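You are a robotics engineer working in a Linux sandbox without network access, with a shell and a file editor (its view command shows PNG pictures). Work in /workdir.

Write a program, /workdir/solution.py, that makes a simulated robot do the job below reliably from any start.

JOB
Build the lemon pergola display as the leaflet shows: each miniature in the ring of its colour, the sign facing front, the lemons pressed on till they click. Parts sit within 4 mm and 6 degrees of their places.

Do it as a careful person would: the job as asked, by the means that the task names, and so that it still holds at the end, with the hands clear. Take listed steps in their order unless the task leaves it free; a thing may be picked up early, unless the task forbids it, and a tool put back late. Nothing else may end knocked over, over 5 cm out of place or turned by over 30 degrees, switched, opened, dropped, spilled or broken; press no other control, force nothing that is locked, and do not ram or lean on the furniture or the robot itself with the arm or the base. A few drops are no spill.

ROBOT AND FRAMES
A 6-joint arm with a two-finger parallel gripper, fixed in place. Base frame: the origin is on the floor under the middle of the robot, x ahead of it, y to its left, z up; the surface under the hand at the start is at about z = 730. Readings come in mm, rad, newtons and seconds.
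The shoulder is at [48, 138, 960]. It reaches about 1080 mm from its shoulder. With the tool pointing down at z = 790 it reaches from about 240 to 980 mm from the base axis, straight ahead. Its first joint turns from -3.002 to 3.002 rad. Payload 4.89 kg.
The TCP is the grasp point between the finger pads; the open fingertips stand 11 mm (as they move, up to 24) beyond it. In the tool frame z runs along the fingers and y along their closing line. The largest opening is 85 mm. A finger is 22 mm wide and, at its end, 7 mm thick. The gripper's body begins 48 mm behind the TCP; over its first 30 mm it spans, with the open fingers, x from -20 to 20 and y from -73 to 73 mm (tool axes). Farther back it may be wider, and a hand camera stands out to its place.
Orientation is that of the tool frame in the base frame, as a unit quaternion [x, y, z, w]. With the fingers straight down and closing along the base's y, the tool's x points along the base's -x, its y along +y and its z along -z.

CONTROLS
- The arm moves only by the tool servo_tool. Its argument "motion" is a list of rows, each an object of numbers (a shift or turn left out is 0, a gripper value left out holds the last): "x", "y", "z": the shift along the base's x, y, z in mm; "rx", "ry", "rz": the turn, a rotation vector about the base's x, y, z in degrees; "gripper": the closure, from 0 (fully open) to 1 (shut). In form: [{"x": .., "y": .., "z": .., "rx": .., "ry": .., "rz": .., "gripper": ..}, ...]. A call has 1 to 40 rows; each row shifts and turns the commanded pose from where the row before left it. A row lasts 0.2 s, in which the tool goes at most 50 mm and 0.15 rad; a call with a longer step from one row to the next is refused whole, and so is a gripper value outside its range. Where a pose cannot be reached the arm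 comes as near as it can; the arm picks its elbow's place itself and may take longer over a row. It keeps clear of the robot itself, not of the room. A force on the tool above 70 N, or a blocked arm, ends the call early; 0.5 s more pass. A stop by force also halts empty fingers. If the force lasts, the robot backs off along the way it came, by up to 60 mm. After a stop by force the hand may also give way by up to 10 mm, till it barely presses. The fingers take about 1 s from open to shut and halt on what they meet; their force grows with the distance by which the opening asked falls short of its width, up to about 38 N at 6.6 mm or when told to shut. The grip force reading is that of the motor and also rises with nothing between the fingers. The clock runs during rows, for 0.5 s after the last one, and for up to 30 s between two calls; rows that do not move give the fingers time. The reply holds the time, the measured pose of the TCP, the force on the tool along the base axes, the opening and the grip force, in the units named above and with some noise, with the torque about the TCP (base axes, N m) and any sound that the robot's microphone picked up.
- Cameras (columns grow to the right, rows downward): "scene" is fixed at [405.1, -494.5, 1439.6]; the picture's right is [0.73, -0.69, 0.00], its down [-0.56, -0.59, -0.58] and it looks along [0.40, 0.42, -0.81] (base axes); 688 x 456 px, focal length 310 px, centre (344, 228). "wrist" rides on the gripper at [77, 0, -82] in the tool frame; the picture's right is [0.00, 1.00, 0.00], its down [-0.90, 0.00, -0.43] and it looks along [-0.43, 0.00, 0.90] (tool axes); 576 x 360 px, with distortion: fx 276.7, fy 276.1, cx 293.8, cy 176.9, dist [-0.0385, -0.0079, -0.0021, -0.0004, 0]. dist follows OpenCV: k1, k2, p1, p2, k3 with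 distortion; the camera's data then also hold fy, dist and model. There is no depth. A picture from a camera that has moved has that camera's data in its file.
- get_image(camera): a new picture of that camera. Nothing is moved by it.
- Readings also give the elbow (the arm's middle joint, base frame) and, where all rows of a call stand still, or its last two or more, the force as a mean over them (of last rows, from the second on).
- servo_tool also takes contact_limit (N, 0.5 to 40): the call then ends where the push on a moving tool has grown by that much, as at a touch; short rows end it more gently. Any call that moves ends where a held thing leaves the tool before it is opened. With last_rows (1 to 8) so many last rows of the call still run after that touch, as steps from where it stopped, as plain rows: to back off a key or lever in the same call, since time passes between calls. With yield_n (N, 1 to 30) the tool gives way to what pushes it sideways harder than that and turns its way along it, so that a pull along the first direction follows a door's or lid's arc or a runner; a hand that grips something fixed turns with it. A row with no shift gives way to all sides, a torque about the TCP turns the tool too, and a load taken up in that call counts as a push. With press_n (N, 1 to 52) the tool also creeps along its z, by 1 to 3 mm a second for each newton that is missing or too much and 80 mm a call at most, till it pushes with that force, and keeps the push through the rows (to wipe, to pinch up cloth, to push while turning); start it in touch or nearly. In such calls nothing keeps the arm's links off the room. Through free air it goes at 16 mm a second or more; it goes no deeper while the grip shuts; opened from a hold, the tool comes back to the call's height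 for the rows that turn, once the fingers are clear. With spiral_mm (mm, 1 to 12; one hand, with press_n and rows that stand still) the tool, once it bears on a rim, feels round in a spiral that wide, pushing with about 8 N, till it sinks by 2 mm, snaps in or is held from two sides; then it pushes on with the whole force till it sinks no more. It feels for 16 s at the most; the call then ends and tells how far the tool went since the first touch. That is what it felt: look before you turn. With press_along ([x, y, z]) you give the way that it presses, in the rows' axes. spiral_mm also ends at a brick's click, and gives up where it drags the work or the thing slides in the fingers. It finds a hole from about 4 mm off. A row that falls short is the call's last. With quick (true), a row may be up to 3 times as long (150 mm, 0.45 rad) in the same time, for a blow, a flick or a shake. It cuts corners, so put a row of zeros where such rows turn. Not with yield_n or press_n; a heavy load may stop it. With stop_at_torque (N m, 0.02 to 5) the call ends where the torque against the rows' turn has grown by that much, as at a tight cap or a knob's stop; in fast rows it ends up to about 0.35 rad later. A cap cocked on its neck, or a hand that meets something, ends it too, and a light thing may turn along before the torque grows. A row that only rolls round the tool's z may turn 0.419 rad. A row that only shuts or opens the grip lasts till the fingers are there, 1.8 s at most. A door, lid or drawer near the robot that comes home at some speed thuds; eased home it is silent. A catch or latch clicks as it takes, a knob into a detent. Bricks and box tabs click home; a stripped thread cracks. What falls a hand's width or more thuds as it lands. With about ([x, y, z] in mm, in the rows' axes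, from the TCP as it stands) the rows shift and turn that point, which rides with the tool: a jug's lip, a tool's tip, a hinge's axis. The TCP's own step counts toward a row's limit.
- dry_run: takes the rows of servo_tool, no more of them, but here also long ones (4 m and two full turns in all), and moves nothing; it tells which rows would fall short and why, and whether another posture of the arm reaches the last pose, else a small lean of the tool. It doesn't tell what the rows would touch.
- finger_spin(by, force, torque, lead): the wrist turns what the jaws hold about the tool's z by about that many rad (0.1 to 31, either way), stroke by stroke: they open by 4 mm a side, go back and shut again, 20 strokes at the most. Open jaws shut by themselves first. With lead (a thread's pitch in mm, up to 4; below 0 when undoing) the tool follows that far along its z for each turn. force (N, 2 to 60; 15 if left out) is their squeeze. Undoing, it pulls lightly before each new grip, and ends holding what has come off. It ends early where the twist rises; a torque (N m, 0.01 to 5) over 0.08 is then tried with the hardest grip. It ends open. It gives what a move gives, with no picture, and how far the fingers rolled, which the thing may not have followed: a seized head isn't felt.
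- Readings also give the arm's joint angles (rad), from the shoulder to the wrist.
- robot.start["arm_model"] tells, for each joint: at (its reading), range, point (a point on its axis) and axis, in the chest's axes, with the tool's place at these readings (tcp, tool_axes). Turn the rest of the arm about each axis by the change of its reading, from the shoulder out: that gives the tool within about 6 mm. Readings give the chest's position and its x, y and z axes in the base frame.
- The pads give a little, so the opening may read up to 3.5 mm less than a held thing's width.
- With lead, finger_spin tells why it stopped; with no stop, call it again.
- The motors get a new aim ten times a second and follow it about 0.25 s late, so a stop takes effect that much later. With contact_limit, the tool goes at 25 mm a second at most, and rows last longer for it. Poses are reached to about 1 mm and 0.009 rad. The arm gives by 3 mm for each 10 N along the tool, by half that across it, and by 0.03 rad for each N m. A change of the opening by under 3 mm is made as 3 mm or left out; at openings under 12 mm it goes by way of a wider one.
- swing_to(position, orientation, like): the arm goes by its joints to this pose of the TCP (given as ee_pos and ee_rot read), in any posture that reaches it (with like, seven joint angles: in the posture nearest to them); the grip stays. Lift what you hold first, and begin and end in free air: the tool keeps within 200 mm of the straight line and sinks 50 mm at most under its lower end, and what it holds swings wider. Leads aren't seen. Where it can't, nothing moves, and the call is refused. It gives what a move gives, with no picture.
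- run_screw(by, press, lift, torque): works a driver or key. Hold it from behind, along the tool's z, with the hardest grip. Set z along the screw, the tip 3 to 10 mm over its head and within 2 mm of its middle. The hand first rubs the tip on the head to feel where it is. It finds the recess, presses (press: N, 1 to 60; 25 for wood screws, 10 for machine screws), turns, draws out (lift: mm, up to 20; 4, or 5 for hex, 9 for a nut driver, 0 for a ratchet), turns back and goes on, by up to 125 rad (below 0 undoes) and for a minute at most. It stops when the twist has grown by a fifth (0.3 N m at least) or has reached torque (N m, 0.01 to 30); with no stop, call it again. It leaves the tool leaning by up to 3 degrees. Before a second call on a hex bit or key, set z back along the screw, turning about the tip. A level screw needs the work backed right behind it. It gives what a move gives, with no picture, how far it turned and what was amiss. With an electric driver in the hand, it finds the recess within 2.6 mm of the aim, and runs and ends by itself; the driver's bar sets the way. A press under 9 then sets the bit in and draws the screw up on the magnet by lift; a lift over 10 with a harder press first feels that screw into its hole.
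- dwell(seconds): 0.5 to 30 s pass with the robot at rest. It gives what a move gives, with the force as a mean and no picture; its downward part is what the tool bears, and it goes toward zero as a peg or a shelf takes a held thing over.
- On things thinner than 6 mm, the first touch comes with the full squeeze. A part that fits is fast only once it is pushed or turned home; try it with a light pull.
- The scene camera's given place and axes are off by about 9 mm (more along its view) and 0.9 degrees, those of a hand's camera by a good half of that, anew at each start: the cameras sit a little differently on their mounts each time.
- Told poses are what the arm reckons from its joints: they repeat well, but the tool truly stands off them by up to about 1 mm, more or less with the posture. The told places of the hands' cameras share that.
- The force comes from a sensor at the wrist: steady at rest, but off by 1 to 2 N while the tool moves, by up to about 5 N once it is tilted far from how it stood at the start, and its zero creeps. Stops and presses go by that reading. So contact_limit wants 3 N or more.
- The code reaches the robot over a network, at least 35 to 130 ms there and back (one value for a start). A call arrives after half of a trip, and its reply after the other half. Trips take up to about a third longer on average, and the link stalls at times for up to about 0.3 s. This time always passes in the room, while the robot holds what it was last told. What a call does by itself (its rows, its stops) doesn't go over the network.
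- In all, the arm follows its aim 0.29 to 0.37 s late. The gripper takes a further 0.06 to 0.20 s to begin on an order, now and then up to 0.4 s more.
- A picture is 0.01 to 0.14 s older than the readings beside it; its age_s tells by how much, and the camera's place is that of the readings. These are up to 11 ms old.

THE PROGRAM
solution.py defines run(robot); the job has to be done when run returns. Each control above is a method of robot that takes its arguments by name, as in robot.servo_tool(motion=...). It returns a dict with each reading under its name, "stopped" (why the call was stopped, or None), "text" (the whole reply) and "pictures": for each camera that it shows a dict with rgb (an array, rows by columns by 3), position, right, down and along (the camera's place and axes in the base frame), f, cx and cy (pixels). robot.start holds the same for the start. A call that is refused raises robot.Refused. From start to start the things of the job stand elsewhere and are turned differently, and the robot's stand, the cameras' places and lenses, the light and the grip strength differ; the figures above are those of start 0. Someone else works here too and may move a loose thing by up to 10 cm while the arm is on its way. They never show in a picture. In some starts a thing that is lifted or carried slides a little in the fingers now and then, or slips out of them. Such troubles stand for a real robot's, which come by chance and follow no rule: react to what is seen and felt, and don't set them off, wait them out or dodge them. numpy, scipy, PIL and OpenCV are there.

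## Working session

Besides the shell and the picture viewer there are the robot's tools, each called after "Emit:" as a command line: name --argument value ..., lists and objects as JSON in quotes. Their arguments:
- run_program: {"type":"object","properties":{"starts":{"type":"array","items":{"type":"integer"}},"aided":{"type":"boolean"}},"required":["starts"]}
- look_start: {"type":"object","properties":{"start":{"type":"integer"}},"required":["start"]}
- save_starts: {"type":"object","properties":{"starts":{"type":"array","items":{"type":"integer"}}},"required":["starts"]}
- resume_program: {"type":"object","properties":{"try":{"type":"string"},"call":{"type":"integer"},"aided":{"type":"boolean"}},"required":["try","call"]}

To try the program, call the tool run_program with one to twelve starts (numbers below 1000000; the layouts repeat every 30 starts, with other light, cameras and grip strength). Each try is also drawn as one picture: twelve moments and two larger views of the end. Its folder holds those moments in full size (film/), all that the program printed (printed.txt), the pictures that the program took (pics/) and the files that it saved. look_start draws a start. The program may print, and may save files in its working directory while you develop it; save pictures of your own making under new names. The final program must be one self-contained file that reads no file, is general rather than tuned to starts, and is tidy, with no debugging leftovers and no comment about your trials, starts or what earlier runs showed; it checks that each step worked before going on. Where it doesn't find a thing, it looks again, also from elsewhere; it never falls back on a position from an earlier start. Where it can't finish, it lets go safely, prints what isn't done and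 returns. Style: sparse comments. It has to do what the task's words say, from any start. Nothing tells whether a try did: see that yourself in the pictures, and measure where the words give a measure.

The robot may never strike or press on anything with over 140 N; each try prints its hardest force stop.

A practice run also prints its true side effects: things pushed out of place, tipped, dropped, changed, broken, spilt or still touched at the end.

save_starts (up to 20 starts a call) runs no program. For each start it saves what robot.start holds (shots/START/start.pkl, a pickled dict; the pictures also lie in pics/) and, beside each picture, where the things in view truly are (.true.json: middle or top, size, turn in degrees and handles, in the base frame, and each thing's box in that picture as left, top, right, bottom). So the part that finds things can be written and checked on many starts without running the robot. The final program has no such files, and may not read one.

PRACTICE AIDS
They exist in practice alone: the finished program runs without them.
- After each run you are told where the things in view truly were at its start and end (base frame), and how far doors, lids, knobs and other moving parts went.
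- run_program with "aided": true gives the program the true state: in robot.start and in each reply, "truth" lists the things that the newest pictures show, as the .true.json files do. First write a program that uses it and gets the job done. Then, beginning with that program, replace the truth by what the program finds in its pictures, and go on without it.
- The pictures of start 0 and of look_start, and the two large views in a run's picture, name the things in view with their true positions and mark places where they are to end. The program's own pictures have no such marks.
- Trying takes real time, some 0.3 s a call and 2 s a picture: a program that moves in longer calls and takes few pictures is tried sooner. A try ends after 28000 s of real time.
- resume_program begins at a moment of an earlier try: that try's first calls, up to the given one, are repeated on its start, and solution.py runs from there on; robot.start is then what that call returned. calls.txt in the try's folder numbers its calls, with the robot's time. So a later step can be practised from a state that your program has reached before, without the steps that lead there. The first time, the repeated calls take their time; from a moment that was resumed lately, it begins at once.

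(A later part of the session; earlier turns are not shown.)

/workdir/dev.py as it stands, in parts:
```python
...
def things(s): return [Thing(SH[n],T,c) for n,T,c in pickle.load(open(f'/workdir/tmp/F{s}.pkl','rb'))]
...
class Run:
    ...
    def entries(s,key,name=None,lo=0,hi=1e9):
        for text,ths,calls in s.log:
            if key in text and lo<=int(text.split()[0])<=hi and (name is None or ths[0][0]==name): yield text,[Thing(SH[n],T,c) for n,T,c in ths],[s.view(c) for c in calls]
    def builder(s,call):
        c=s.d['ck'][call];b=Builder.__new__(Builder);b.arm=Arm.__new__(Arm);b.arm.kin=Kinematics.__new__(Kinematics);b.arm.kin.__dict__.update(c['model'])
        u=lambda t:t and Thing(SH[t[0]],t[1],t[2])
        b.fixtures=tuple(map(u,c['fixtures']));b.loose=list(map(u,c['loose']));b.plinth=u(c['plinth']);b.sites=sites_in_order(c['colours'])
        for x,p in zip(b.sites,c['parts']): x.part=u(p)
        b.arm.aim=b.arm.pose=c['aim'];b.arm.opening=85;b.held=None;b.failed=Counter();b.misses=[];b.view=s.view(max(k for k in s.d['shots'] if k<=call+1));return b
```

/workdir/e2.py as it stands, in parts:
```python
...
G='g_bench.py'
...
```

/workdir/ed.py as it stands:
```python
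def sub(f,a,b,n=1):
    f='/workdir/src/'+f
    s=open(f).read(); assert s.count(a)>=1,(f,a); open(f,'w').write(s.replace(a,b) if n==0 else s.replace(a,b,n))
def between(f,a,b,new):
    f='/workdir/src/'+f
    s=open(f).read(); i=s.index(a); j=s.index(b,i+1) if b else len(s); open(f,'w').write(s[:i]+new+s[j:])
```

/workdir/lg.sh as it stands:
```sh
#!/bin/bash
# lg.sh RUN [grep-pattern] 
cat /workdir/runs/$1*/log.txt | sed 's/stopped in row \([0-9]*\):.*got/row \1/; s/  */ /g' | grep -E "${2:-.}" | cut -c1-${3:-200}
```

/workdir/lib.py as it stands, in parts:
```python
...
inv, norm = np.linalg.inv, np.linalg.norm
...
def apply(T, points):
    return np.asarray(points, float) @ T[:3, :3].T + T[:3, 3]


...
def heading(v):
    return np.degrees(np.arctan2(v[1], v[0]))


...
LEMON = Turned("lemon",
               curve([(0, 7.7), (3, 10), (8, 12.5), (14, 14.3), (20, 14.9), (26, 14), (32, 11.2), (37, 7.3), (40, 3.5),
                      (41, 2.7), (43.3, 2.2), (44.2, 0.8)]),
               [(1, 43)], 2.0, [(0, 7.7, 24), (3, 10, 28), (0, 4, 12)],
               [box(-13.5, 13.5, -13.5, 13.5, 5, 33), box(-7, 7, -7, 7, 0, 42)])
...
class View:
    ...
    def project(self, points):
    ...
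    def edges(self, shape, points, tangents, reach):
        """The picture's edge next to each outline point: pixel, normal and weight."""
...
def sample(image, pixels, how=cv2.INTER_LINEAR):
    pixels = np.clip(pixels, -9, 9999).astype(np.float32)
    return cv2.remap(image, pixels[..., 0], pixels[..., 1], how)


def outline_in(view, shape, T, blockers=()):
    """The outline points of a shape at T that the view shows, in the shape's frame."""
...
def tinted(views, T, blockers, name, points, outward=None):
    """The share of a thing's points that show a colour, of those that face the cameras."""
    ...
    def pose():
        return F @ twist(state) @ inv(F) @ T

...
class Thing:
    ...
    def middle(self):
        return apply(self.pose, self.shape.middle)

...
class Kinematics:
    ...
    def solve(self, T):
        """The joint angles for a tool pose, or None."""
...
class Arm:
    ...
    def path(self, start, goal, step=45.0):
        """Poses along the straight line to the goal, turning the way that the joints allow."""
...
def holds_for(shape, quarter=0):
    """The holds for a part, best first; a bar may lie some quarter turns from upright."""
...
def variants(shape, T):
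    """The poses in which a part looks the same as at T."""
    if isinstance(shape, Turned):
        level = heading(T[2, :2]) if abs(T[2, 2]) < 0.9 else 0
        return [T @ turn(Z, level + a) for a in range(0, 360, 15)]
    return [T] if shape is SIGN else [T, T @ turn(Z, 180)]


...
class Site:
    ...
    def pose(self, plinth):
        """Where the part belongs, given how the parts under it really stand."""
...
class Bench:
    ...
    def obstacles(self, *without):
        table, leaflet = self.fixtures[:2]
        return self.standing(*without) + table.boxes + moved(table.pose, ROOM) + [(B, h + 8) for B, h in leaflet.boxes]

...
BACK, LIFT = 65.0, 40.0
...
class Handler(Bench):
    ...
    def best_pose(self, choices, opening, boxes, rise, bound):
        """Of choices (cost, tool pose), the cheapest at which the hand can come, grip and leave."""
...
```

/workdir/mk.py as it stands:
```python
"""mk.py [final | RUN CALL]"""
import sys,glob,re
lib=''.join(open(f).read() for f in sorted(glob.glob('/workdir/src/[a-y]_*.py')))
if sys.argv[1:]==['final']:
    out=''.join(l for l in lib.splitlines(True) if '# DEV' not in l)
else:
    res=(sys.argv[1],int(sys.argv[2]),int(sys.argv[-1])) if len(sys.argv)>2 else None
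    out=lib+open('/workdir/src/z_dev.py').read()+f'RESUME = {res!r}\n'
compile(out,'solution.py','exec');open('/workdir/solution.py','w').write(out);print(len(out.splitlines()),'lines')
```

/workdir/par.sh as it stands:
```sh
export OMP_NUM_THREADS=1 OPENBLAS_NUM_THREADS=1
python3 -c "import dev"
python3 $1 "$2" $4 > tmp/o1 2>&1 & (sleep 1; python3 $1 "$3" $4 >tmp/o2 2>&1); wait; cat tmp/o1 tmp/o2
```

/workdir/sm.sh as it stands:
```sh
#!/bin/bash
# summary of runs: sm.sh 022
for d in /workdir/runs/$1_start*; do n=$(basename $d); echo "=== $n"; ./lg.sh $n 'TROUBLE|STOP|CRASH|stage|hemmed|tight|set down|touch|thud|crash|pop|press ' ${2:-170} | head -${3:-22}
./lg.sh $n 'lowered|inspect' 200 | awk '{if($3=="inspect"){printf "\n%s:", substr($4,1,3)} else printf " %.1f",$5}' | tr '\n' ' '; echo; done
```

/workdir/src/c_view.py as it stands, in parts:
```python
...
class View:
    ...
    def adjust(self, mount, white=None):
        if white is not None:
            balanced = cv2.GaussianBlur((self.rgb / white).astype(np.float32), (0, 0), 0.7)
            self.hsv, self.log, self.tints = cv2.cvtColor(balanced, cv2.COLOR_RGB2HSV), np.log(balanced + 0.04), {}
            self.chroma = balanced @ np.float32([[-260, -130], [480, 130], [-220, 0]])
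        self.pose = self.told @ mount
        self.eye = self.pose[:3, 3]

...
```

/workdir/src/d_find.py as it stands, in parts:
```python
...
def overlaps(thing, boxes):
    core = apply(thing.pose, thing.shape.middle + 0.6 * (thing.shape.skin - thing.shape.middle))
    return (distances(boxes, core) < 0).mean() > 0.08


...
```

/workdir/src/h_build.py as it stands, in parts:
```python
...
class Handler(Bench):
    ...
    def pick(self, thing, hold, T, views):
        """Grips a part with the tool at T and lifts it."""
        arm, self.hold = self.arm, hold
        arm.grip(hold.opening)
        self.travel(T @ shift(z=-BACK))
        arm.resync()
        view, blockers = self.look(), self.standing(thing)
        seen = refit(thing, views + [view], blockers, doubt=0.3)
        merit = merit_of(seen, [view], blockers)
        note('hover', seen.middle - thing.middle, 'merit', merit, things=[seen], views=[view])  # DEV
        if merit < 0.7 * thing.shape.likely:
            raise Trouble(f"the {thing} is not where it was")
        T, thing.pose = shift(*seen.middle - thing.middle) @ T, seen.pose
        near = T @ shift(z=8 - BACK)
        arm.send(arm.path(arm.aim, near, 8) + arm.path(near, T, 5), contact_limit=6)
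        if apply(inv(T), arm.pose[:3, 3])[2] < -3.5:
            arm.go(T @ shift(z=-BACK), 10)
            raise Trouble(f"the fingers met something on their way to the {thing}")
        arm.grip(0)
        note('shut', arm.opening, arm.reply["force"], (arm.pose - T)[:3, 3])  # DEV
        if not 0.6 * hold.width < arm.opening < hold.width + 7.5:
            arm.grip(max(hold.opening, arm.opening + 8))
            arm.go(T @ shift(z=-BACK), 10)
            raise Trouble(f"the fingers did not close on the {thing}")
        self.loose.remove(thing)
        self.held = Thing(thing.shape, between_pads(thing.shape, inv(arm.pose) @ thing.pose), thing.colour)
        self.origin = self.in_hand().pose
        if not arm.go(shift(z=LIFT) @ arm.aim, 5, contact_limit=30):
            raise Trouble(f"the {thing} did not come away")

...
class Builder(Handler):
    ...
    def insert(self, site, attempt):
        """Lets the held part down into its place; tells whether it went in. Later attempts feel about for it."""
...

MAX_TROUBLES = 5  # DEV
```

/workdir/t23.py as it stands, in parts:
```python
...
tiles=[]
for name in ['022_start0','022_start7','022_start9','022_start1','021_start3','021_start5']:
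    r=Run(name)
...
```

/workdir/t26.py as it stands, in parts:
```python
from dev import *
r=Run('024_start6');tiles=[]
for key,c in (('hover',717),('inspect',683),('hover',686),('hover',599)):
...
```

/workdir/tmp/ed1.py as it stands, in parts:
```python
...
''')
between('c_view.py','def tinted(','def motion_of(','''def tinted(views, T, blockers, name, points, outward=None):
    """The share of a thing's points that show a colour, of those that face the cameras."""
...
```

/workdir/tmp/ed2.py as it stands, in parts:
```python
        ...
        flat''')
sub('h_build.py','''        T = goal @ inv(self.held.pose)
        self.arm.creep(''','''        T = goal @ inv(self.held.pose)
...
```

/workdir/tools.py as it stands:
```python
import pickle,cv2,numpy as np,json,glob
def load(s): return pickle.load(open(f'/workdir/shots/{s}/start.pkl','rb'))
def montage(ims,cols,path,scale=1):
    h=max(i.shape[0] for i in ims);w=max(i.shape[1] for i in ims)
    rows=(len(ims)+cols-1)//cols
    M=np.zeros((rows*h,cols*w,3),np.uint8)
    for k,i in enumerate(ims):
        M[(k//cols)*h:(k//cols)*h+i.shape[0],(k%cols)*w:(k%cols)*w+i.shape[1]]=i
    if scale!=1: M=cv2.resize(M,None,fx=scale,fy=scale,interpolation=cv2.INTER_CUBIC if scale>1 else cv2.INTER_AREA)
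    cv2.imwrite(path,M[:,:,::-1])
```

View /workdir/tmp/a.png

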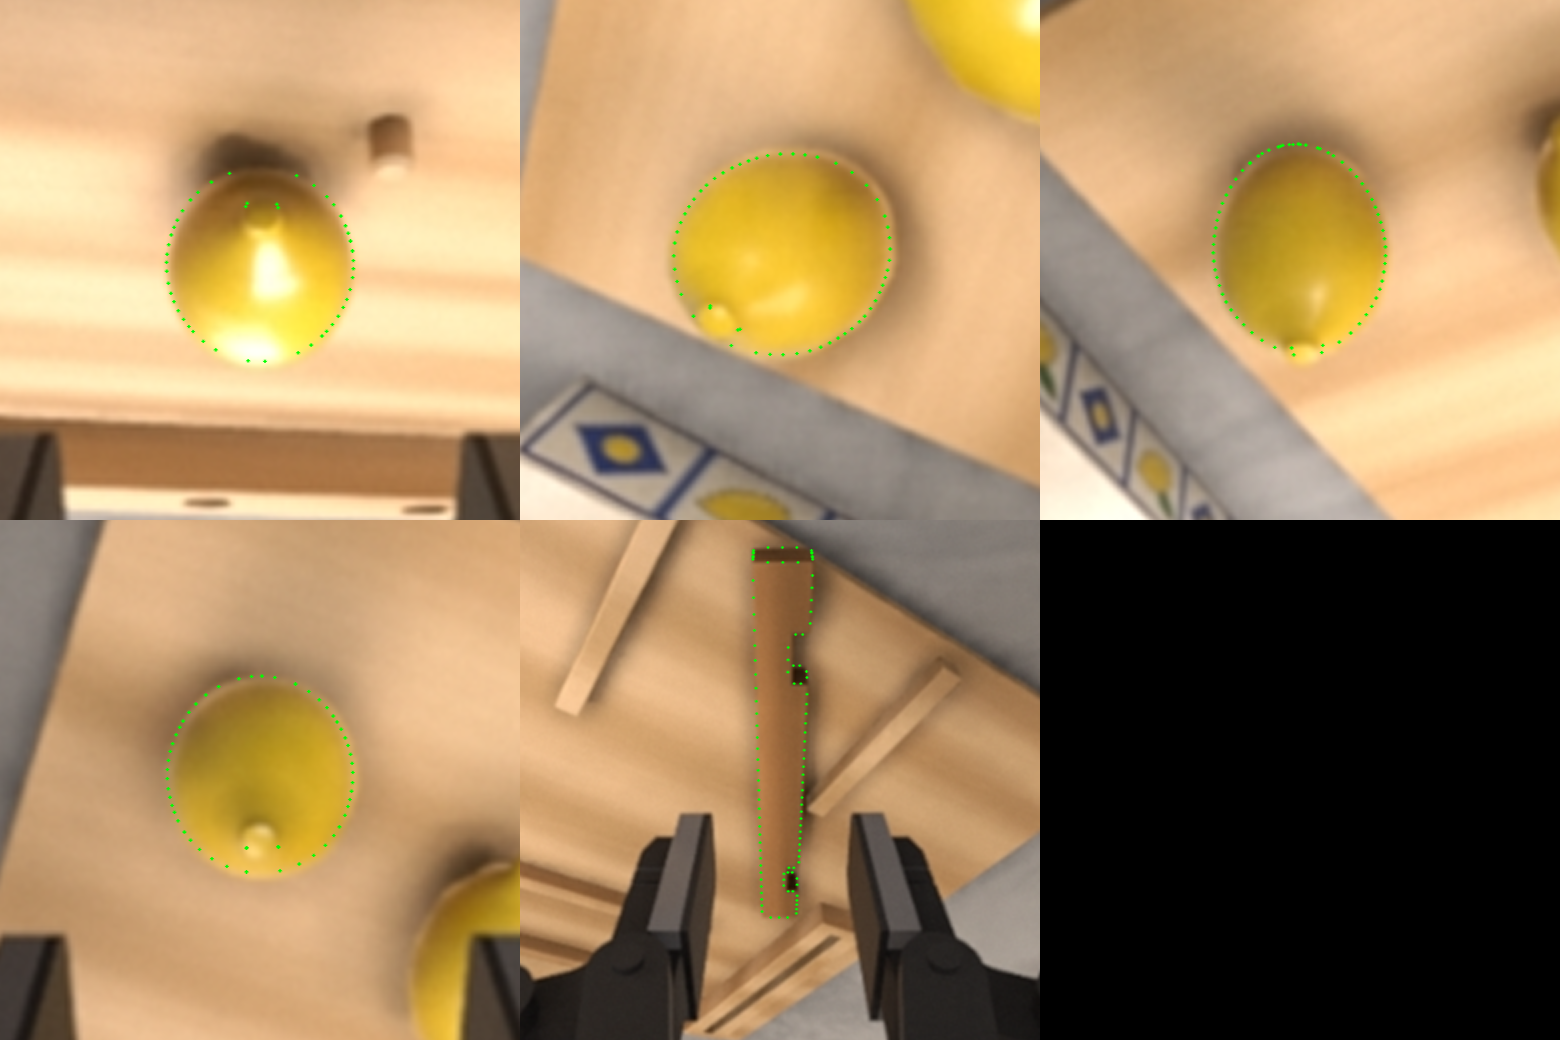

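```bash
cd /workdir && cat > t27.py <<'EOF'
from dev import *
for name in ['024_start6','022_start0','022_start7','022_start9','022_start1','021_start3','021_start5']:
    r=Run(name);W=[];D=[];O=[];Ys=[];G=[]
    for key in ('inspect','hover'):
      for text,ths,vs in r.entries(key,'lemon'):
        t=ths[0]
        for v in vs:
            p,tg=outline_in(v,LEMON,t.pose)
            f,n,w=v.edges(LEMON,apply(t.pose,p),tg@t.pose[:3,:3].T,2)
            d=f-v.project(apply(t.pose,p));out=np.sign(((v.project(apply(t.pose,p))-v.project(t.middle))*n).sum(1))
            W.append(w.mean());D.append((w*np.exp(-(d**2).sum(1)/1.5)).sum()/w.sum());O.append(np.median((d*n).sum(1)*out))
            Ys.append(tinted([v],t.pose,[],'yellow',LEMON.core))
            px=v.project(apply(t.pose,LEMON.core))[None];G.append((sample(v.rgb,px)[0][:,:2].min(1)>243).mean())
    print(name,'w',np.percentile(W,[0,50,100]),'dist',np.percentile(D,[0,50,100]),'offset',np.percentile(O,[0,50,100]),'yellow',np.percentile(Ys,[0,20,50]),'glare',np.percentile(G,[50,100]))
EOF
python3 t27.py
```

```text
024_start6 w [0.41 0.6  0.8 ] dist [0.65 0.78 0.86] offset [-0.61 -0.28 -0.11] yellow [0.52 0.88 0.93] glare [0.03 0.53]
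022_start0 w [0.52 0.71 0.82] dist [0.63 0.76 0.87] offset [-0.84 -0.36 -0.03] yellow [0.77 0.93 0.96] glare [0.   0.09]
022_start7 w [0.53 0.74 0.85] dist [0.74 0.8  0.88] offset [-0.49 -0.32 -0.05] yellow [0.85 0.92 0.95] glare [0.03 0.25]
022_start9 w [0.52 0.66 0.79] dist [0.56 0.8  0.84] offset [-0.52 -0.28 -0.16] yellow [0.83 0.89 0.94] glare [0.02 0.38]
022_start1 w [0.5  0.7  0.83] dist [0.62 0.79 0.82] offset [-0.54 -0.19 -0.05] yellow [0.82 0.89 0.94] glare [0. 0.]
021_start3 w [0.54 0.64 0.81] dist [0.75 0.81 0.86] offset [-0.42 -0.3  -0.15] yellow [0.72 0.88 0.93] glare [0.05 0.25]
021_start5 w [0.54 0.77 0.91] dist [0.64 0.74 0.85] offset [-0.62 -0.41 -0.19] yellow [0.66 0.75 0.86] glare [0.47 0.84]
```

```bash
cd /workdir && for d in runs/0[012]*; do [ -f $d/log.txt ] && awk -v d=$d '/ inspect /{p=$4" "$5} /left the tool/&&/STOP/{print d, $1, $2, p, $6,$7}' $d/log.txt; done; python3 - <<'EOF'
import sys; sys.path.insert(0,'/workdir')
from ed import *
sub('c_view.py','[[-260, -130], [480, 130], [-220, 0]]','[[-325, -160], [600, 160], [-275, 0]]')
sub('h_build.py','if merit < 0.7 * thing.shape.likely','if merit < 0.6 * thing.shape.likely')
EOF
cat t7.py
```

```text
runs/013_start2 226 383.7 post [820.1 row 17:
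runs/020_start8 85 153.1 green miniature row 7:
runs/021_start0 246 457.1 post [751.7 row 5:
runs/022_start6 394 716.4 rafter [642.1 row 22:
runs/022_start6 433 796.4 rafter [589.9 row 5:
runs/024_start6 603 1171.6 rafter [784.1 row 5:
from dev import *
import sys,lib

WANT=[(BOTTLE,c) for c in COLOURS]+[(POST,None)]*4+[(SIGN,None)]+[(BEAM,None)]*2+[(LEMON,None)]*4+[(RAFTER,None)]*4
for s in eval(sys.argv[1]):
    t0=time.time();vs,P,tr=survey(s)
    fx=find_fixtures(vs,P[:3,3],730.)
    F=find_parts(WANT,vs,fx,[Thing(PLINTH,P)])
    out=f'{s} n={len(F)} {time.time()-t0:.0f}s ';last=None
    for f in sorted(F,key=lambda f:f.shape.name):
        t=min(tr,key=lambda t:norm(t['centre']-f.middle));d=norm(t['centre']-f.middle)
        if f.shape is not last: out+=' |'+f.shape.name[:3];last=f.shape
        out+=f' {f.merit:.2f}'
        if f.shape in(LEMON,SIGN): out+=f'(z{f.middle[2]:.0f},{angle(f.pose[:3,2],Z):.0f})'
        else: 
            if d>2 or abs(angle(f.pose[:3,2],Z)-t['tilt'])>3: out+=f"(d{d:.0f},{angle(f.pose[:3,2],Z):.0f}/{t['tilt']})"
    print(out,flush=True)
    pickle.dump([(f.shape.name,f.pose,f.colour) for f in list(fx)+F],open(f'tmp/F{s}.pkl','wb'))
```

```bash
cd /workdir && bash par.sh t7.py "range(5)" "range(5,10)" | cut -c1-260; sed -i 's/^MAX_TROUBLES = 5/MAX_TROUBLES = 7/' src/h_build.py; python3 mk.py
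```

```text
0 n=20 48s  |bea 0.74 0.69 |lem 0.61(z754,82) 0.57(z754,87) 0.57(z746,95) 0.53(z753,85) |min 0.58 0.56(d3,0/0) 0.54 0.53 0.49 |pos 0.82 0.78 0.77 0.76 |raf 0.70 0.64 0.63(d2,3/0) 0.57 |sig 0.67(z761,1)
1 n=20 61s  |bea 0.77 0.74 |lem 0.69(z753,80) 0.68(z744,102) 0.61(z749,87) 0.59(z745,119) |min 0.60 0.52 0.50 0.49 0.44 |pos 0.81 0.80 0.78 0.78 |raf 0.66 0.65 0.61 0.58 |sig 0.63(z758,0)
2 n=20 35s  |bea 0.77 0.77 |lem 0.74(z746,99) 0.71(z754,82) 0.65(z753,80) 0.54(z760,5) |min 0.65 0.59 0.57 0.57 0.51 |pos 0.87 0.82 0.81 0.79 |raf 0.71 0.71 0.66 0.66 |sig 0.65(z760,1)
3 n=20 19s  |bea 0.78 0.73 |lem 0.76(z745,99) 0.68(z754,81) 0.68(z753,87) 0.64(z753,81) |min 0.65 0.59 0.59 0.56 0.54 |pos 0.86 0.83 0.82 0.81 |raf 0.79 0.71 0.70 0.70 |sig 0.65(z758,0)
4 n=20 52s  |bea 0.75 0.48(d2,97/32) |lem 0.64(z753,84) 0.63(z753,87) 0.62(z753,87) 0.54(z747,91) |min 0.63 0.56 0.55 0.54 0.50 |pos 0.88 0.85 0.84 0.83 |raf 0.70 0.68 0.67 0.62 |sig 0.61(z760,0)
5 n=20 36s  |bea 0.77 0.76 |lem 0.69(z754,83) 0.60(z753,85) 0.59(z745,90) 0.47(z746,88) |min 0.62 0.58 0.57 0.56 0.49 |pos 0.83 0.83 0.81 0.75 |raf 0.72 0.65 0.63 0.62 |sig 0.65(z755,0)
6 n=20 38s  |bea 0.75 0.75 |lem 0.68(z753,82) 0.62(z753,83) 0.53(z746,96) 0.47(z760,2) |min 0.65 0.61 0.60 0.58 0.52 |pos 0.88 0.84 0.83 0.83 |raf 0.77 0.69 0.67 0.67 |sig 0.71(z758,0)
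7 n=19 24s  |bea 0.76 |lem 0.76(z755,81) 0.58(z744,94) 0.56(z753,87) 0.51(z745,93) |min 0.67 0.64 0.63 0.62 0.55 |pos 0.83 0.81 0.81 0.76 |raf 0.77 0.76 0.75 0.70 |sig 0.75(z757,2)
8 n=20 16s  |bea 0.84 0.74 |lem 0.76(z753,85) 0.74(z752,84) 0.71(z753,86) 0.63(z751,85) |min 0.72 0.70 0.65 0.63 0.60 |pos 0.89 0.88 0.88 0.87 |raf 0.77 0.77 0.67 0.67 |sig 0.78(z759,1)
9 n=20 25s  |bea 0.79 0.76 |lem 0.66(z753,100) 0.66(z746,97) 0.64(z754,81) 0.64(z752,83) |min 0.64 0.61 0.58 0.56 0.52 |pos 0.89 0.84 0.84 0.79 |raf 0.72 0.72 0.69 0.62 |sig 0.70(z758,1)
2037 lines
```

```bash
cd /workdir && ./lg.sh 022_start7 'inspect beam|stage beam' 150; python3 - <<'EOF'
from dev import *
for s in range(10):
    F=things(s)[4:];f=max(F,key=lambda t:norm(t.middle[:2]));print(s,f,f.middle,norm(f.middle[:2]).round(), things(s)[0].pose[:3,3])
EOF
```

```text
 33 73.5 inspect beam [997.2 -493.6 736.9] [0.3 0.1 -1.1] tilt 0.89 merit 0.85
 61 125.1 inspect beam [997.0 -493.7 737.0] [-0.3 0.2 -0.2] tilt 0.55 merit 0.86
 61 125.1 stage beam 17.88 tilts 33.06 30.00 open 23 [122.4 -0.0 24.8] to [685.9 342.2 762.3]
 335 639.8 inspect beam [808.0 341.3 737.6] [-0.1 -0.2 0.3] tilt 0.09 merit 0.83
 361 688.7 inspect beam [879.9 -485.2 753.7] [-0.0 -1.7 0.1] tilt 0.17 merit 0.77
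0 rafter [ 839.23 -351.95  737.64] 910.0 [449.22 -92.2  730.03]
1 beam [ 873.56 -456.71  737.05] 986.0 [449.36 -92.55 730.02]
2 beam [ 900.68 -456.02  743.74] 1010.0 [499.24 -93.05 730.05]
3 beam [ 908.1  -481.15  754.37] 1028.0 [ 549.89 -142.99  730.06]
4 beam [ 886.23 -363.37  739.06] 958.0 [499.04 -93.25 730.08]
5 post [762.73 471.11 831.31] 897.0 [449.34  57.56 730.04]
6 beam [ 866.36 -424.68  747.07] 965.0 [499.09 -42.45 730.05]
7 beam [ 879.98 -483.91  753.3 ] 1004.0 [ 598.9  -143.76  729.98]
8 beam [ 761.45 -330.52  753.9 ] 830.0 [399.27   7.37 730.07]
9 beam [ 897.99 -308.16  737.59] 949.0 [499.23 -42.21 730.02]
```

```bash
cd /workdir && python3 - <<'EOF'
import sys; sys.path.insert(0,'/workdir')
from ed import *
between('d_find.py','                failed = sum(','    found, wanted = ','''                failed = sum(t.shape is shape and norm(t.middle - thing.middle) < 15 for t in misses)
                margin = merit - shape.likely - max(0, norm(thing.middle[:2]) - 1060) / 500
                thing.merit = merit  # DEV
                if margin > -0.08 and thing.middle[0] > table[0] + 8:
                    candidates.append((margin - 0.15 * failed, thing))
                if margin > 0.2 and not failed and not overlaps(thing, known):
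                    known, count = known + thing.boxes, count - 1
''')
EOF
bash par.sh t7.py "[7]" "[3]" | cut -c1-100; python3 mk.py
```

```text
7 n=20 25s  |bea 0.76 0.83 |lem 0.76(z755,81) 0.58(z744,94) 0.56(z753,87) 0.51(z745,93) |min 0.67 0.
3 n=20 19s  |bea 0.78 0.73 |lem 0.76(z745,99) 0.68(z754,81) 0.68(z753,87) 0.64(z753,81) |min 0.65 0.
2038 lines
```

Emit:
run_program --starts '[10,11,12,13,14]'

```text
start 10: the program ran to its end; ended at 1253 s after 728 calls; force stops 0; side effects: none; picture: runs/025_start10/film.png
truly, at the start (base frame, mm): tiled pergola plinth middle [635.0, -141.0, 744.0], turned -91.0 degrees; chestnut post middle [798.0, 271.0, 831.0], turned -90.0 degrees; chestnut post middle [798.0, 203.0, 831.0], turned -90.0 degrees; chestnut post middle [798.0, 135.0, 831.0], turned -90.0 degrees; chestnut post middle [798.0, 67.0, 831.0], turned -90.0 degrees; notched beam middle [904.0, -510.0, 742.0], turned -68.0 degrees; notched beam middle [789.0, -458.0, 754.0], turned 93.0 degrees; pergola rafter middle [638.0, -367.0, 754.0], turned 93.0 degrees; pergola rafter middle [646.0, -397.0, 754.0], turned -92.0 degrees; pergola rafter middle [659.0, -543.0, 746.0], turned -94.0 degrees; pergola rafter middle [657.0, -445.0, 754.0], turned 73.0 degrees; lemon display miniature middle [703.0, 112.0, 789.0], turned -77.0 degrees; melon display miniature middle [703.0, 283.0, 789.0], turned -110.0 degrees; pistachio display miniature middle [703.0, 55.0, 789.0], turned -66.0 degrees; aniseed display miniature middle [703.0, 169.0, 789.0], turned -88.0 degrees; berry display miniature middle [703.0, 226.0, 789.0], turned -99.0 degrees
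truly, at the end (base frame, mm): tiled pergola plinth middle [635.0, -141.0, 744.0], turned -91.0 degrees; chestnut post middle [692.0, -32.0, 829.0], turned -121.0 degrees; chestnut post middle [577.0, -249.0, 829.0], turned -136.0 degrees; chestnut post middle [583.0, -29.0, 829.0], turned -106.0 degrees; chestnut post middle [687.0, -252.0, 829.0], turned -106.0 degrees; notched beam middle [690.0, -142.0, 901.0], turned 89.0 degrees; notched beam middle [580.0, -140.0, 901.0], turned 89.0 degrees; pergola rafter middle [634.0, -165.0, 905.0], turned 89.0 degrees; pergola rafter middle [636.0, -118.0, 905.0], turned 89.0 degrees; pergola rafter middle [633.0, -213.0, 905.0], turned -91.0 degrees; pergola rafter middle [636.0, -70.0, 905.0], turned 89.0 degrees; lemon display miniature middle [642.0, -55.0, 801.0], turned -94.0 degrees; melon display miniature middle [641.0, -96.0, 801.0], turned -171.0 degrees; pistachio display miniature middle [640.0, -140.0, 801.0], turned -97.0 degrees; aniseed display miniature middle [638.0, -183.0, 801.0], turned -134.0 degrees; berry display miniature middle [637.0, -226.0, 801.0], turned -146.0 degrees
All parts are placed.
calls 728 cpu 110

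start 11: the program ran to its end; ended at 1433 s after 816 calls; force stops 0; side effects: none; picture: runs/025_start11/film.png
truly, at the start (base frame, mm): tiled pergola plinth middle [698.0, 4.0, 744.0], turned -85.0 degrees; chestnut post middle [848.0, 421.0, 831.0], turned -90.0 degrees; chestnut post middle [848.0, 353.0, 831.0], turned -90.0 degrees; chestnut post middle [848.0, 285.0, 831.0], turned -90.0 degrees; chestnut post middle [848.0, 217.0, 831.0], turned -90.0 degrees; notched beam middle [937.0, -348.0, 747.0], turned -66.0 degrees; notched beam middle [854.0, -306.0, 754.0], turned -88.0 degrees; pergola rafter middle [666.0, -199.0, 753.0], turned 75.0 degrees; pergola rafter middle [716.0, -259.0, 754.0], turned 91.0 degrees; pergola rafter middle [712.0, -295.0, 754.0], turned -88.0 degrees; pergola rafter middle [714.0, -345.0, 754.0], turned -88.0 degrees; lemon display miniature middle [753.0, 262.0, 789.0], turned -77.0 degrees; melon display miniature middle [753.0, 433.0, 789.0], turned -110.0 degrees; pistachio display miniature middle [753.0, 205.0, 789.0], turned -66.0 degrees; aniseed display miniature middle [753.0, 319.0, 789.0], turned -88.0 degrees; berry display miniature middle [753.0, 376.0, 789.0], turned -99.0 degrees
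truly, at the end (base frame, mm): tiled pergola plinth middle [698.0, 4.0, 744.0], turned -85.0 degrees; chestnut post middle [763.0, -101.0, 829.0], turned -130.0 degrees; chestnut post middle [634.0, 109.0, 829.0], turned -115.0 degrees; chestnut post middle [744.0, 119.0, 829.0], turned -100.0 degrees; chestnut post middle [653.0, -110.0, 829.0], turned -130.0 degrees; notched beam middle [753.0, 9.0, 901.0], turned 95.0 degrees; notched beam middle [644.0, 0.0, 901.0], turned -85.0 degrees; pergola rafter middle [705.0, -67.0, 905.0], turned 95.0 degrees; pergola rafter middle [692.0, 76.0, 905.0], turned 95.0 degrees; pergola rafter middle [696.0, 28.0, 905.0], turned -85.0 degrees; pergola rafter middle [700.0, -20.0, 905.0], turned -85.0 degrees; lemon display miniature middle [696.0, 91.0, 801.0], turned -87.0 degrees; melon display miniature middle [699.0, 47.0, 801.0], turned -90.0 degrees; pistachio display miniature middle [703.0, 4.0, 801.0], turned -16.0 degrees; aniseed display miniature middle [706.0, -38.0, 801.0], turned -143.0 degrees; berry display miniature middle [711.0, -80.0, 801.0], turned -154.0 degrees
Not placed: 2 x lemon; a part would not stay in its place.
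calls 816 cpu 137

start 12: the program ran to its end; ended at 1044 s after 568 calls; force stops 0; side effects: none; picture: runs/025_start12/film.png
truly, at the start (base frame, mm): tiled pergola plinth middle [542.0, -155.0, 744.0], turned -80.0 degrees; chestnut post middle [718.0, 267.0, 831.0], turned -93.0 degrees; chestnut post middle [714.0, 199.0, 831.0], turned -93.0 degrees; chestnut post middle [711.0, 131.0, 831.0], turned -93.0 degrees; chestnut post middle [707.0, 64.0, 831.0], turned -93.0 degrees; notched beam middle [739.0, -466.0, 754.0], turned -91.0 degrees; notched beam middle [691.0, -465.0, 754.0], turned -91.0 degrees; pergola rafter middle [551.0, -348.0, 754.0], turned -91.0 degrees; pergola rafter middle [554.0, -665.0, 738.0], turned 71.0 degrees; pergola rafter middle [642.0, -517.0, 746.0], turned -179.0 degrees; pergola rafter middle [502.0, -501.0, 752.0], turned -81.0 degrees; lemon display miniature middle [615.0, 114.0, 789.0], turned -80.0 degrees; melon display miniature middle [624.0, 284.0, 789.0], turned -113.0 degrees; pistachio display miniature middle [611.0, 57.0, 789.0], turned -69.0 degrees; aniseed display miniature middle [618.0, 171.0, 789.0], turned -91.0 degrees; berry display miniature middle [621.0, 228.0, 789.0], turned -102.0 degrees
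truly, at the end (base frame, mm): tiled pergola plinth middle [542.0, -155.0, 744.0], turned -80.0 degrees; chestnut post middle [577.0, -37.0, 829.0], turned -127.0 degrees; chestnut post middle [507.0, -273.0, 829.0], turned -143.0 degrees; chestnut post middle [469.0, -56.0, 829.0], turned -128.0 degrees; chestnut post middle [615.0, -253.0, 829.0], turned -113.0 degrees; notched beam middle [596.0, -145.0, 901.0], turned -80.0 degrees; notched beam middle [488.0, -165.0, 901.0], turned -80.0 degrees; pergola rafter middle [547.0, -178.0, 905.0], turned -80.0 degrees; pergola rafter middle [555.0, -225.0, 905.0], turned -80.0 degrees; pergola rafter middle [530.0, -84.0, 905.0], turned -80.0 degrees; pergola rafter middle [537.0, -132.0, 905.0], turned -80.0 degrees; lemon display miniature middle [533.0, -70.0, 801.0], turned -99.0 degrees; melon display miniature middle [539.0, -112.0, 801.0], turned -178.0 degrees; pistachio display miniature middle [546.0, -153.0, 801.0], turned -88.0 degrees; aniseed display miniature middle [554.0, -196.0, 801.0], turned -126.0 degrees; berry display miniature middle [562.0, -238.0, 801.0], turned -151.0 degrees
All parts are placed.
calls 568 cpu 74

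start 13: the program ran to its end; ended at 1439 s after 834 calls; force stops 0; side effects: none; picture: runs/025_start13/film.png
truly, at the start (base frame, mm): tiled pergola plinth middle [699.0, 51.0, 744.0], turned 84.0 degrees; chestnut post middle [848.0, 471.0, 831.0], turned -90.0 degrees; chestnut post middle [848.0, 403.0, 831.0], turned -90.0 degrees; chestnut post middle [848.0, 335.0, 831.0], turned -90.0 degrees; chestnut post middle [848.0, 267.0, 831.0], turned -90.0 degrees; notched beam middle [950.0, -257.0, 738.0], turned -94.0 degrees; notched beam middle [844.0, -262.0, 754.0], turned -86.0 degrees; pergola rafter middle [636.0, -137.0, 751.0], turned -100.0 degrees; pergola rafter middle [699.0, -205.0, 754.0], turned -86.0 degrees; pergola rafter middle [808.0, -306.0, 746.0], turned 1.0 degrees; pergola rafter middle [681.0, -315.0, 754.0], turned -98.0 degrees; lemon display miniature middle [753.0, 312.0, 789.0], turned -77.0 degrees; melon display miniature middle [753.0, 483.0, 789.0], turned -110.0 degrees; pistachio display miniature middle [753.0, 255.0, 789.0], turned -66.0 degrees; aniseed display miniature middle [753.0, 369.0, 789.0], turned -88.0 degrees; berry display miniature middle [753.0, 426.0, 789.0], turned -99.0 degrees
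truly, at the end (base frame, mm): tiled pergola plinth middle [699.0, 51.0, 744.0], turned 84.0 degrees; chestnut post middle [655.0, 166.0, 829.0], turned -111.0 degrees; chestnut post middle [764.0, 155.0, 829.0], turned -96.0 degrees; chestnut post middle [743.0, -64.0, 829.0], turned -126.0 degrees; chestnut post middle [634.0, -53.0, 829.0], turned -110.0 degrees; notched beam middle [644.0, 56.0, 901.0], turned 84.0 degrees; notched beam middle [754.0, 45.0, 901.0], turned -96.0 degrees; pergola rafter middle [706.0, 122.0, 905.0], turned -95.0 degrees; pergola rafter middle [691.0, -21.0, 905.0], turned -95.0 degrees; pergola rafter middle [702.0, 75.0, 905.0], turned 85.0 degrees; pergola rafter middle [697.0, 27.0, 905.0], turned -96.0 degrees; lemon display miniature middle [686.0, -34.0, 801.0], turned -98.0 degrees; melon display miniature middle [689.0, 9.0, 801.0], turned -101.0 degrees; pistachio display miniature middle [694.0, 51.0, 801.0], turned -41.0 degrees; aniseed display miniature middle [698.0, 94.0, 801.0], turned -64.0 degrees; berry display miniature middle [702.0, 137.0, 801.0], turned -90.0 degrees
Not placed: 1 x lemon; a part would not stay in its place.
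calls 834 cpu 128

start 14: the program ran to its end; ended at 1547 s after 841 calls; force stops 0; side effects: none; picture: runs/025_start14/film.png
truly, at the start (base frame, mm): tiled pergola plinth middle [710.0, -137.0, 744.0], turned -16.0 degrees; chestnut post middle [798.0, 321.0, 831.0], turned -90.0 degrees; chestnut post middle [798.0, 253.0, 831.0], turned -90.0 degrees; chestnut post middle [798.0, 185.0, 831.0], turned -90.0 degrees; chestnut post middle [798.0, 117.0, 831.0], turned -90.0 degrees; notched beam middle [945.0, -445.0, 738.0], turned 120.0 degrees; notched beam middle [790.0, -411.0, 754.0], turned -90.0 degrees; pergola rafter middle [648.0, -296.0, 754.0], turned -90.0 degrees; pergola rafter middle [648.0, -346.0, 754.0], turned -90.0 degrees; pergola rafter middle [671.0, -408.0, 754.0], turned 93.0 degrees; pergola rafter middle [648.0, -446.0, 754.0], turned -90.0 degrees; lemon display miniature middle [703.0, 162.0, 789.0], turned -77.0 degrees; melon display miniature middle [695.0, 343.0, 789.0], turned -124.0 degrees; pistachio display miniature middle [684.0, 111.0, 789.0], turned -158.0 degrees; aniseed display miniature middle [703.0, 219.0, 789.0], turned -88.0 degrees; berry display miniature middle [703.0, 276.0, 789.0], turned -99.0 degrees
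truly, at the end (base frame, mm): tiled pergola plinth middle [710.0, -137.0, 744.0], turned -16.0 degrees; chestnut post middle [589.0, -161.0, 829.0], turned -136.0 degrees; chestnut post middle [831.0, -114.0, 829.0], turned -106.0 degrees; chestnut post middle [619.0, -55.0, 829.0], turned -120.0 degrees; notched beam middle [725.0, -84.0, 901.0], turned 164.0 degrees; notched beam middle [696.0, -191.0, 901.0], turned -15.0 degrees; pergola rafter middle [641.0, -118.0, 905.0], turned 164.0 degrees; pergola rafter middle [688.0, -131.0, 905.0], turned 164.0 degrees; pergola rafter middle [780.0, -157.0, 905.0], turned 164.0 degrees; pergola rafter middle [734.0, -144.0, 905.0], turned 164.0 degrees; lemon display miniature middle [629.0, -110.0, 801.0], turned -107.0 degrees; melon display miniature middle [670.0, -121.0, 801.0], turned -168.0 degrees; pistachio display miniature middle [712.0, -132.0, 801.0], turned 171.0 degrees; aniseed display miniature middle [753.0, -144.0, 801.0], turned -118.0 degrees; berry display miniature middle [795.0, -155.0, 801.0], turned -129.0 degrees; pergola sign middle [694.0, -195.0, 769.0], turned -16.0 degrees
Not placed: 1 x lemon; a part would not stay in its place.
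calls 841 cpu 134
```

```bash
cd /workdir && ./sm.sh 025 150 26
```

```text
=== 025_start10
 400 722.0 stage rafter 4.47 tilts 1.20 0.00 open 24 [-70.0 0.0 19.2] to [673.9 342.5 756.9]
 417 758.6 set down 0.44
 513 876.1 TROUBLE the rafter does not go in
 523 893.8 set down 2.91
 675 1147.0 stage lemon 8.72 tilts 15.63 4.44 open 37 [-17.0 0.0 20.0] to [694.7 273.6 771.0]
 691 1181.4 set down -0.30
 yel: 4.6 ora: -0.5 gre: 0.3 blu: -0.7 red: -0.3 sig: -0.3 pos: 0.2 pos: 0.1 pos: 0.6 pos: 0.6 bea: 1.0 bea: 0.4 raf: -0.1 raf: 0.2 raf: -0.3 raf: raf: 5.1 4.9 5.1 5.2 12.0 4.9 4.9 5.0 raf: 0.2 lem: 1.6 lem: 2.1 lem: 1.7 lem: lem: 1.3
=== 025_start11
 29 33.8 hemmed in lemon [804.3 338.4 754.2] 16.91
 29 33.8 hemmed in lemon [592.0 435.4 741.4] 16.71
 33 69.9 stage lemon 2.03 tilts 1.63 1.63 open 44 [-16.4 0.0 15.6] to [652.2 525.8 767.2]
 46 92.8 set down -1.58
 48 96.3 hemmed in lemon [804.3 338.4 754.2] 16.92
 75 148.9 hemmed in lemon [804.3 338.4 754.2] 16.98
 98 191.2 hemmed in lemon [804.3 338.4 754.2] 17.00
 124 232.6 hemmed in lemon [804.3 338.4 754.2] 17.06
 147 275.2 hemmed in lemon [804.3 338.4 754.2] 16.96
 151 290.2 stage lemon 21.41 tilts 29.97 26.40 open 39 [-16.9 0.0 31.9] to [719.0 312.5 771.9]
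 164 321.6 set down -0.43
 524 945.7 stage lemon 4.74 tilts 15.48 4.02 open 44 [-17.0 0.0 20.0] to [745.4 387.9 771.4]
 540 975.8 set down -0.87
 550 992.7 stage lemon 1.79 tilts 1.75 2.06 open 44 [-16.4 0.0 15.6] to [745.9 248.4 775.3]
 566 1019.7 set down -1.28
 576 1034.4 stage lemon 1.58 tilts 10.90 10.95 open 44 [-16.4 0.0 24.4] to [655.1 528.0 763.4]
 589 1058.3 set down -1.20
 599 1075.2 stage lemon 2.05 tilts 13.11 13.11 open 44 [-17.0 0.0 20.0] to [750.2 249.4 774.6]
 615 1101.0 set down -1.08
 625 1116.8 stage lemon 1.70 tilts 3.05 3.70 open 44 [-17.0 0.0 20.0] to [745.5 388.2 771.4]
 641 1143.2 set down 5.03
 651 1158.4 stage lemon 2.02 tilts 12.77 12.77 open 44 [-17.0 0.0 20.0] to [655.7 528.2 766.6]
 667 1187.6 set down -1.22
 677 1205.6 stage lemon 1.92 tilts 1.51 6.02 open 44 [-16.4 0.0 15.6] to [746.0 285.9 776.5]
 693 1231.2 set down -1.38
 703 1245.7 stage lemon 1.79 tilts 1.74 1.75 open 44 [-16.4 0.0 15.6] to [652.2 525.7 767.2]
 lem: yel: 6.0 ora: -0.1 gre: 0.1 blu: 0.5 lem: red: 0.4 sig: -0.4 pos: 0.6 pos: 0.3 pos: 0.6 pos: 0.2 bea: 0.4 bea: 0.6 raf: -0.3 raf: -0.5 raf: 0.8 raf: -0.4 lem: 1.3 lem: 1.7 lem: lem: lem: lem: lem: lem: lem: lem: lem: lem: lem: lem:
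=== 025_start12
 183 343.4 touch -0.96 [-0.2 -0.5 0.8]
 184 345.5 press 20 high -1.16 [-2.7 2.8 21.9] 0
 yel: 4.8 ora: 0.4 gre: 0.1 blu: 0.9 red: -0.1 sig: 4.0 pos: 0.1 pos: 0.0 pos: 0.1 pos: -0.3 bea: 0.4 bea: 0.0 raf: -0.5 raf: -0.8 raf: -0.6 raf: -0.9 lem: 1.6 lem: 0.2 lem: 1.8 lem: 0.8
=== 025_start13
 305 552.5 stage beam 7.30 tilts 29.86 60.00 open 30 [12.4 21.3 0.0] to [726.7 299.9 885.0]
 319 597.6 set down 0.10
 543 982.6 stage lemon 2.91 tilts 14.71 2.24 open 44 [-16.4 0.0 15.6] to [745.6 439.0 774.7]
 559 1013.8 set down -1.26
 569 1029.7 stage lemon 1.85 tilts 2.46 2.92 open 44 [-16.4 0.0 15.6] to [745.3 369.4 774.8]
 585 1055.1 set down -1.60
 595 1068.8 stage lemon 1.81 tilts 2.30 2.85 open 44 [-16.4 0.0 15.6] to [745.3 404.5 774.9]
 610 1092.6 set down -1.95
 620 1106.6 stage lemon 1.81 tilts 2.47 2.84 open 44 [-16.4 0.0 15.6] to [745.3 404.3 774.8]
 636 1131.6 set down -1.29
 646 1145.3 stage lemon 1.81 tilts 2.82 2.82 open 44 [-16.4 0.0 15.6] to [745.4 403.9 774.3]
 658 1166.0 set down -0.77
 668 1179.8 stage lemon 1.82 tilts 2.77 2.79 open 44 [-16.4 0.0 15.6] to [745.3 369.1 774.4]
 684 1204.7 set down -0.89
 694 1219.7 stage lemon 1.81 tilts 2.13 2.24 open 44 [-16.4 0.0 15.6] to [745.6 403.8 774.7]
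 707 1242.4 set down -1.37
 717 1256.4 stage lemon 1.83 tilts 2.69 3.24 open 44 [-16.4 0.0 15.6] to [745.3 368.9 774.8]
 730 1278.7 set down -1.41
 740 1292.9 stage lemon 1.83 tilts 2.81 3.42 open 44 [-16.4 0.0 15.6] to [745.3 368.8 774.8]
 756 1317.5 set down -1.82
 766 1331.0 stage lemon 1.82 tilts 2.71 3.69 open 44 [-16.4 0.0 15.6] to [745.5 368.4 775.0]
 782 1355.7 set down -1.67
 792 1370.1 stage lemon 1.81 tilts 2.44 3.64 open 44 [-16.4 0.0 15.6] to [745.7 368.3 775.1]
 808 1395.6 set down -1.41
 818 1409.6 stage lemon 1.82 tilts 2.63 3.57 open 44 [-16.4 0.0 15.6] to [745.6 368.4 775.0]
 831 1431.2 set down -0.74
 yel: 4.8 ora: -0.2 gre: 0.7 blu: -1.0 red: 0.4 sig: -0.7 pos: -0.8 pos: -0.1 pos: -0.1 pos: -0.2 bea: 0.2 bea: bea: -0.2 raf: -0.8 raf: -0.3 raf: -0.2 raf: -0.2 lem: 0.7 lem: 0.6 lem: 0.8 lem: lem: lem: lem: lem: lem: lem: lem: lem: lem: lem: lem:
=== 025_start14
 29 36.5 hemmed in lemon [763.3 185.4 752.5] 18.46
 57 103.0 hemmed in lemon [762.8 185.9 752.7] 18.39
 83 147.8 hemmed in lemon [762.8 185.9 752.7] 18.39
 108 193.0 hemmed in lemon [762.8 185.9 752.7] 18.39
 131 238.1 hemmed in lemon [762.7 186.3 750.7] 18.44
 135 251.8 stage lemon 20.80 tilts 29.38 18.52 open 46 [-18.1 -3.4 18.7] to [656.6 218.1 771.7]
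 148 277.5 set down -0.96
 315 603.3 stage beam 8.57 tilts 29.92 60.00 open 30 [-12.6 0.0 -21.3] to [708.0 132.7 859.6]
 328 644.6 set down -0.58
 330 648.3 tight way 0.60
 551 1036.5 stage lemon 2.20 tilts 1.81 2.26 open 44 [-16.4 0.0 15.6] to [695.1 323.3 774.7]
 567 1064.9 set down -1.06
 577 1083.0 stage lemon 1.56 tilts 10.36 10.36 open 44 [-16.4 0.0 24.4] to [698.5 324.5 770.5]
 591 1107.3 set down 1.82
 601 1124.9 stage lemon 1.84 tilts 2.71 7.75 open 44 [-16.4 0.0 15.6] to [694.2 290.6 775.6]
 615 1150.4 set down -1.53
 625 1169.9 stage lemon 1.84 tilts 2.85 2.85 open 44 [-16.4 0.0 15.6] to [694.7 288.5 774.0]
 639 1194.0 set down -1.71
 649 1211.9 stage lemon 1.53 tilts 10.95 10.95 open 44 [-16.4 0.0 24.4] to [698.6 289.5 770.3]
 665 1240.0 set down -1.70
 675 1257.2 stage lemon 1.59 tilts 2.86 2.86 open 44 [-17.0 0.0 20.0] to [694.6 288.6 770.2]
 688 1280.5 set down -0.98
 698 1297.8 stage lemon 1.60 tilts 3.20 3.21 open 44 [-17.0 0.0 20.0] to [694.5 288.6 770.3]
 714 1324.1 set down -0.46
 724 1342.1 stage lemon 1.53 tilts 10.84 10.84 open 44 [-16.4 0.0 24.4] to [698.6 289.5 770.3]
 737 1365.4 set down -1.30
 yel: 5.4 ora: -0.3 gre: 0.3 blu: -0.4 lem: red: 0.0 sig: -1.8 pos: 0.1 pos: -0.1 pos: -0.3 pos: -0.1 bea: 0.1 bea: bea: 0.0 raf: -0.0 raf: -0.2 raf: -0.1 raf: -4.2 lem: 0.7 lem: 1.0 lem: 1.4 lem: lem: lem: lem: lem: lem: lem: lem: lem: lem: lem: lem:
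```

```bash
cd /workdir && cat > t28.py <<'EOF'
from dev import *
import sys
for name in sys.argv[1].split():
    r=Run(name);ck=sorted(r.d['ck'])[-3];b=r.builder(ck);site=next(s for s in b.sites if not s.part);G=site.pose(b.plinth.pose)
    print(name,ck,site,G[:3,3])
    boxes=b.obstacles();goals=variants(LEMON,G);seen=set()
    for h in sorted([h for h in holds_for(LEMON) if h.cost<10 and h.opening>40],key=lambda h:heading(h.tool[[2,0],2]*[-1,1])):
        c,T=b.best_pose([(0,g@h.tool) for g in goals],h.opening,boxes,site.sink+15,40)
        n=sum(b.arm.kin.solve(g@h.tool) is not None for g in goals)
        out=f"pitch {heading(h.tool[[2,0],2]*[-1,1]):.0f} place {c:.1f} n {n}"
        for t in b.loose:
            c,T=b.best_pose([(0,g@h.tool) for g in variants(LEMON,t.pose)],h.opening,b.obstacles(t),LIFT,40);out+=f' | pick {c:.1f}'
        print(out)
    for t in b.loose: print(t.middle,t.pose[:3,2])
EOF
bash par.sh t28.py "025_start13" "025_start14 025_start11"
```

```text
025_start13 758 lemon at (110, 55) on the plinth [654.59 166.21 909.26]
pitch -135 place 40.0 n 4 | pick 40.0
pitch -120 place 40.0 n 4 | pick 40.0
pitch -105 place 40.0 n 5 | pick 3.5
pitch -90 place 40.0 n 5 | pick 3.9
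pitch -75 place 6.7 n 12 | pick 40.0
pitch -60 place 4.1 n 19 | pick 40.0
pitch -45 place 2.3 n 23 | pick 40.0
pitch -30 place 1.0 n 23 | pick 40.0
pitch -15 place 0.3 n 23 | pick 40.0
pitch 0 place 0.0 n 23 | pick 40.0
pitch 15 place 0.3 n 22 | pick 40.0
pitch 30 place 1.0 n 22 | pick 40.0
pitch 45 place 2.3 n 22 | pick 40.0
pitch 60 place 4.0 n 18 | pick 40.0
pitch 75 place 6.3 n 12 | pick 1.2
pitch 90 place 40.0 n 2 | pick 0.2
pitch 105 place 40.0 n 5 | pick 0.0
pitch 120 place 40.0 n 4 | pick 0.6
pitch 135 place 40.0 n 4 | pick 1.7
[748.31 370.54 755.56] [ 0.96  0.17 -0.21]
025_start14 762 lemon at (110, 55) on the plinth [ 830.5  -114.53  909.22]
pitch -135 place 40.0 n 0 | pick 40.0
pitch -120 place 40.0 n 0 | pick 40.0
pitch -105 place 40.0 n 3 | pick 40.0
pitch -90 place 40.0 n 1 | pick 40.0
pitch -75 place 40.0 n 7 | pick 40.0
pitch -60 place 40.0 n 10 | pick 40.0
pitch -45 place 2.4 n 15 | pick 40.0
pitch -30 place 1.1 n 17 | pick 40.0
pitch -15 place 0.3 n 23 | pick 40.0
pitch 0 place 0.0 n 23 | pick 40.0
pitch 15 place 0.3 n 23 | pick 40.0
pitch 30 place 1.0 n 18 | pick 40.0
pitch 45 place 2.3 n 16 | pick 40.0
pitch 60 place 40.0 n 11 | pick 0.8
pitch 75 place 40.0 n 10 | pick 0.1
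pitch 90 place 40.0 n 6 | pick 0.0
pitch 105 place 40.0 n 6 | pick 0.4
pitch 120 place 40.0 n 0 | pick 1.3
pitch 135 place 40.0 n 0 | pick 40.0
[697.27 289.24 752.3 ] [0.97 0.24 0.07]
025_start11 743 lemon at (-110, 55) on the plinth [744.27 118.97 909.25]
pitch -135 place 40.0 n 2 | pick 4.8 | pick 5.0
pitch -120 place 40.0 n 2 | pick 40.0 | pick 4.0
pitch -105 place 40.0 n 3 | pick 40.0 | pick 3.5
pitch -90 place 40.0 n 3 | pick 3.9 | pick 3.9
pitch -75 place 40.0 n 9 | pick 40.0 | pick 40.0
pitch -60 place 4.1 n 12 | pick 40.0 | pick 40.0
pitch -45 place 2.3 n 19 | pick 40.0 | pick 40.0
pitch -30 place 1.0 n 23 | pick 40.0 | pick 40.0
pitch -15 place 0.3 n 23 | pick 40.0 | pick 40.0
pitch 0 place 0.0 n 23 | pick 40.0 | pick 40.0
pitch 15 place 0.3 n 22 | pick 40.0 | pick 40.0
pitch 30 place 1.0 n 22 | pick 40.0 | pick 40.0
pitch 45 place 2.3 n 21 | pick 40.0 | pick 40.0
pitch 60 place 4.1 n 14 | pick 40.0 | pick 40.0
pitch 75 place 40.0 n 11 | pick 40.0 | pick 40.0
pitch 90 place 40.0 n 6 | pick 0.2 | pick 0.2
pitch 105 place 40.0 n 3 | pick 0.0 | pick 0.0
pitch 120 place 40.0 n 2 | pick 0.3 | pick 0.6
pitch 135 place 40.0 n 2 | pick 1.1 | pick 1.6
[654.98 527.26 749.09] [ 0.78  0.58 -0.23]
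[748.12 389.42 757.21] [ 0.85  0.47 -0.21]
```

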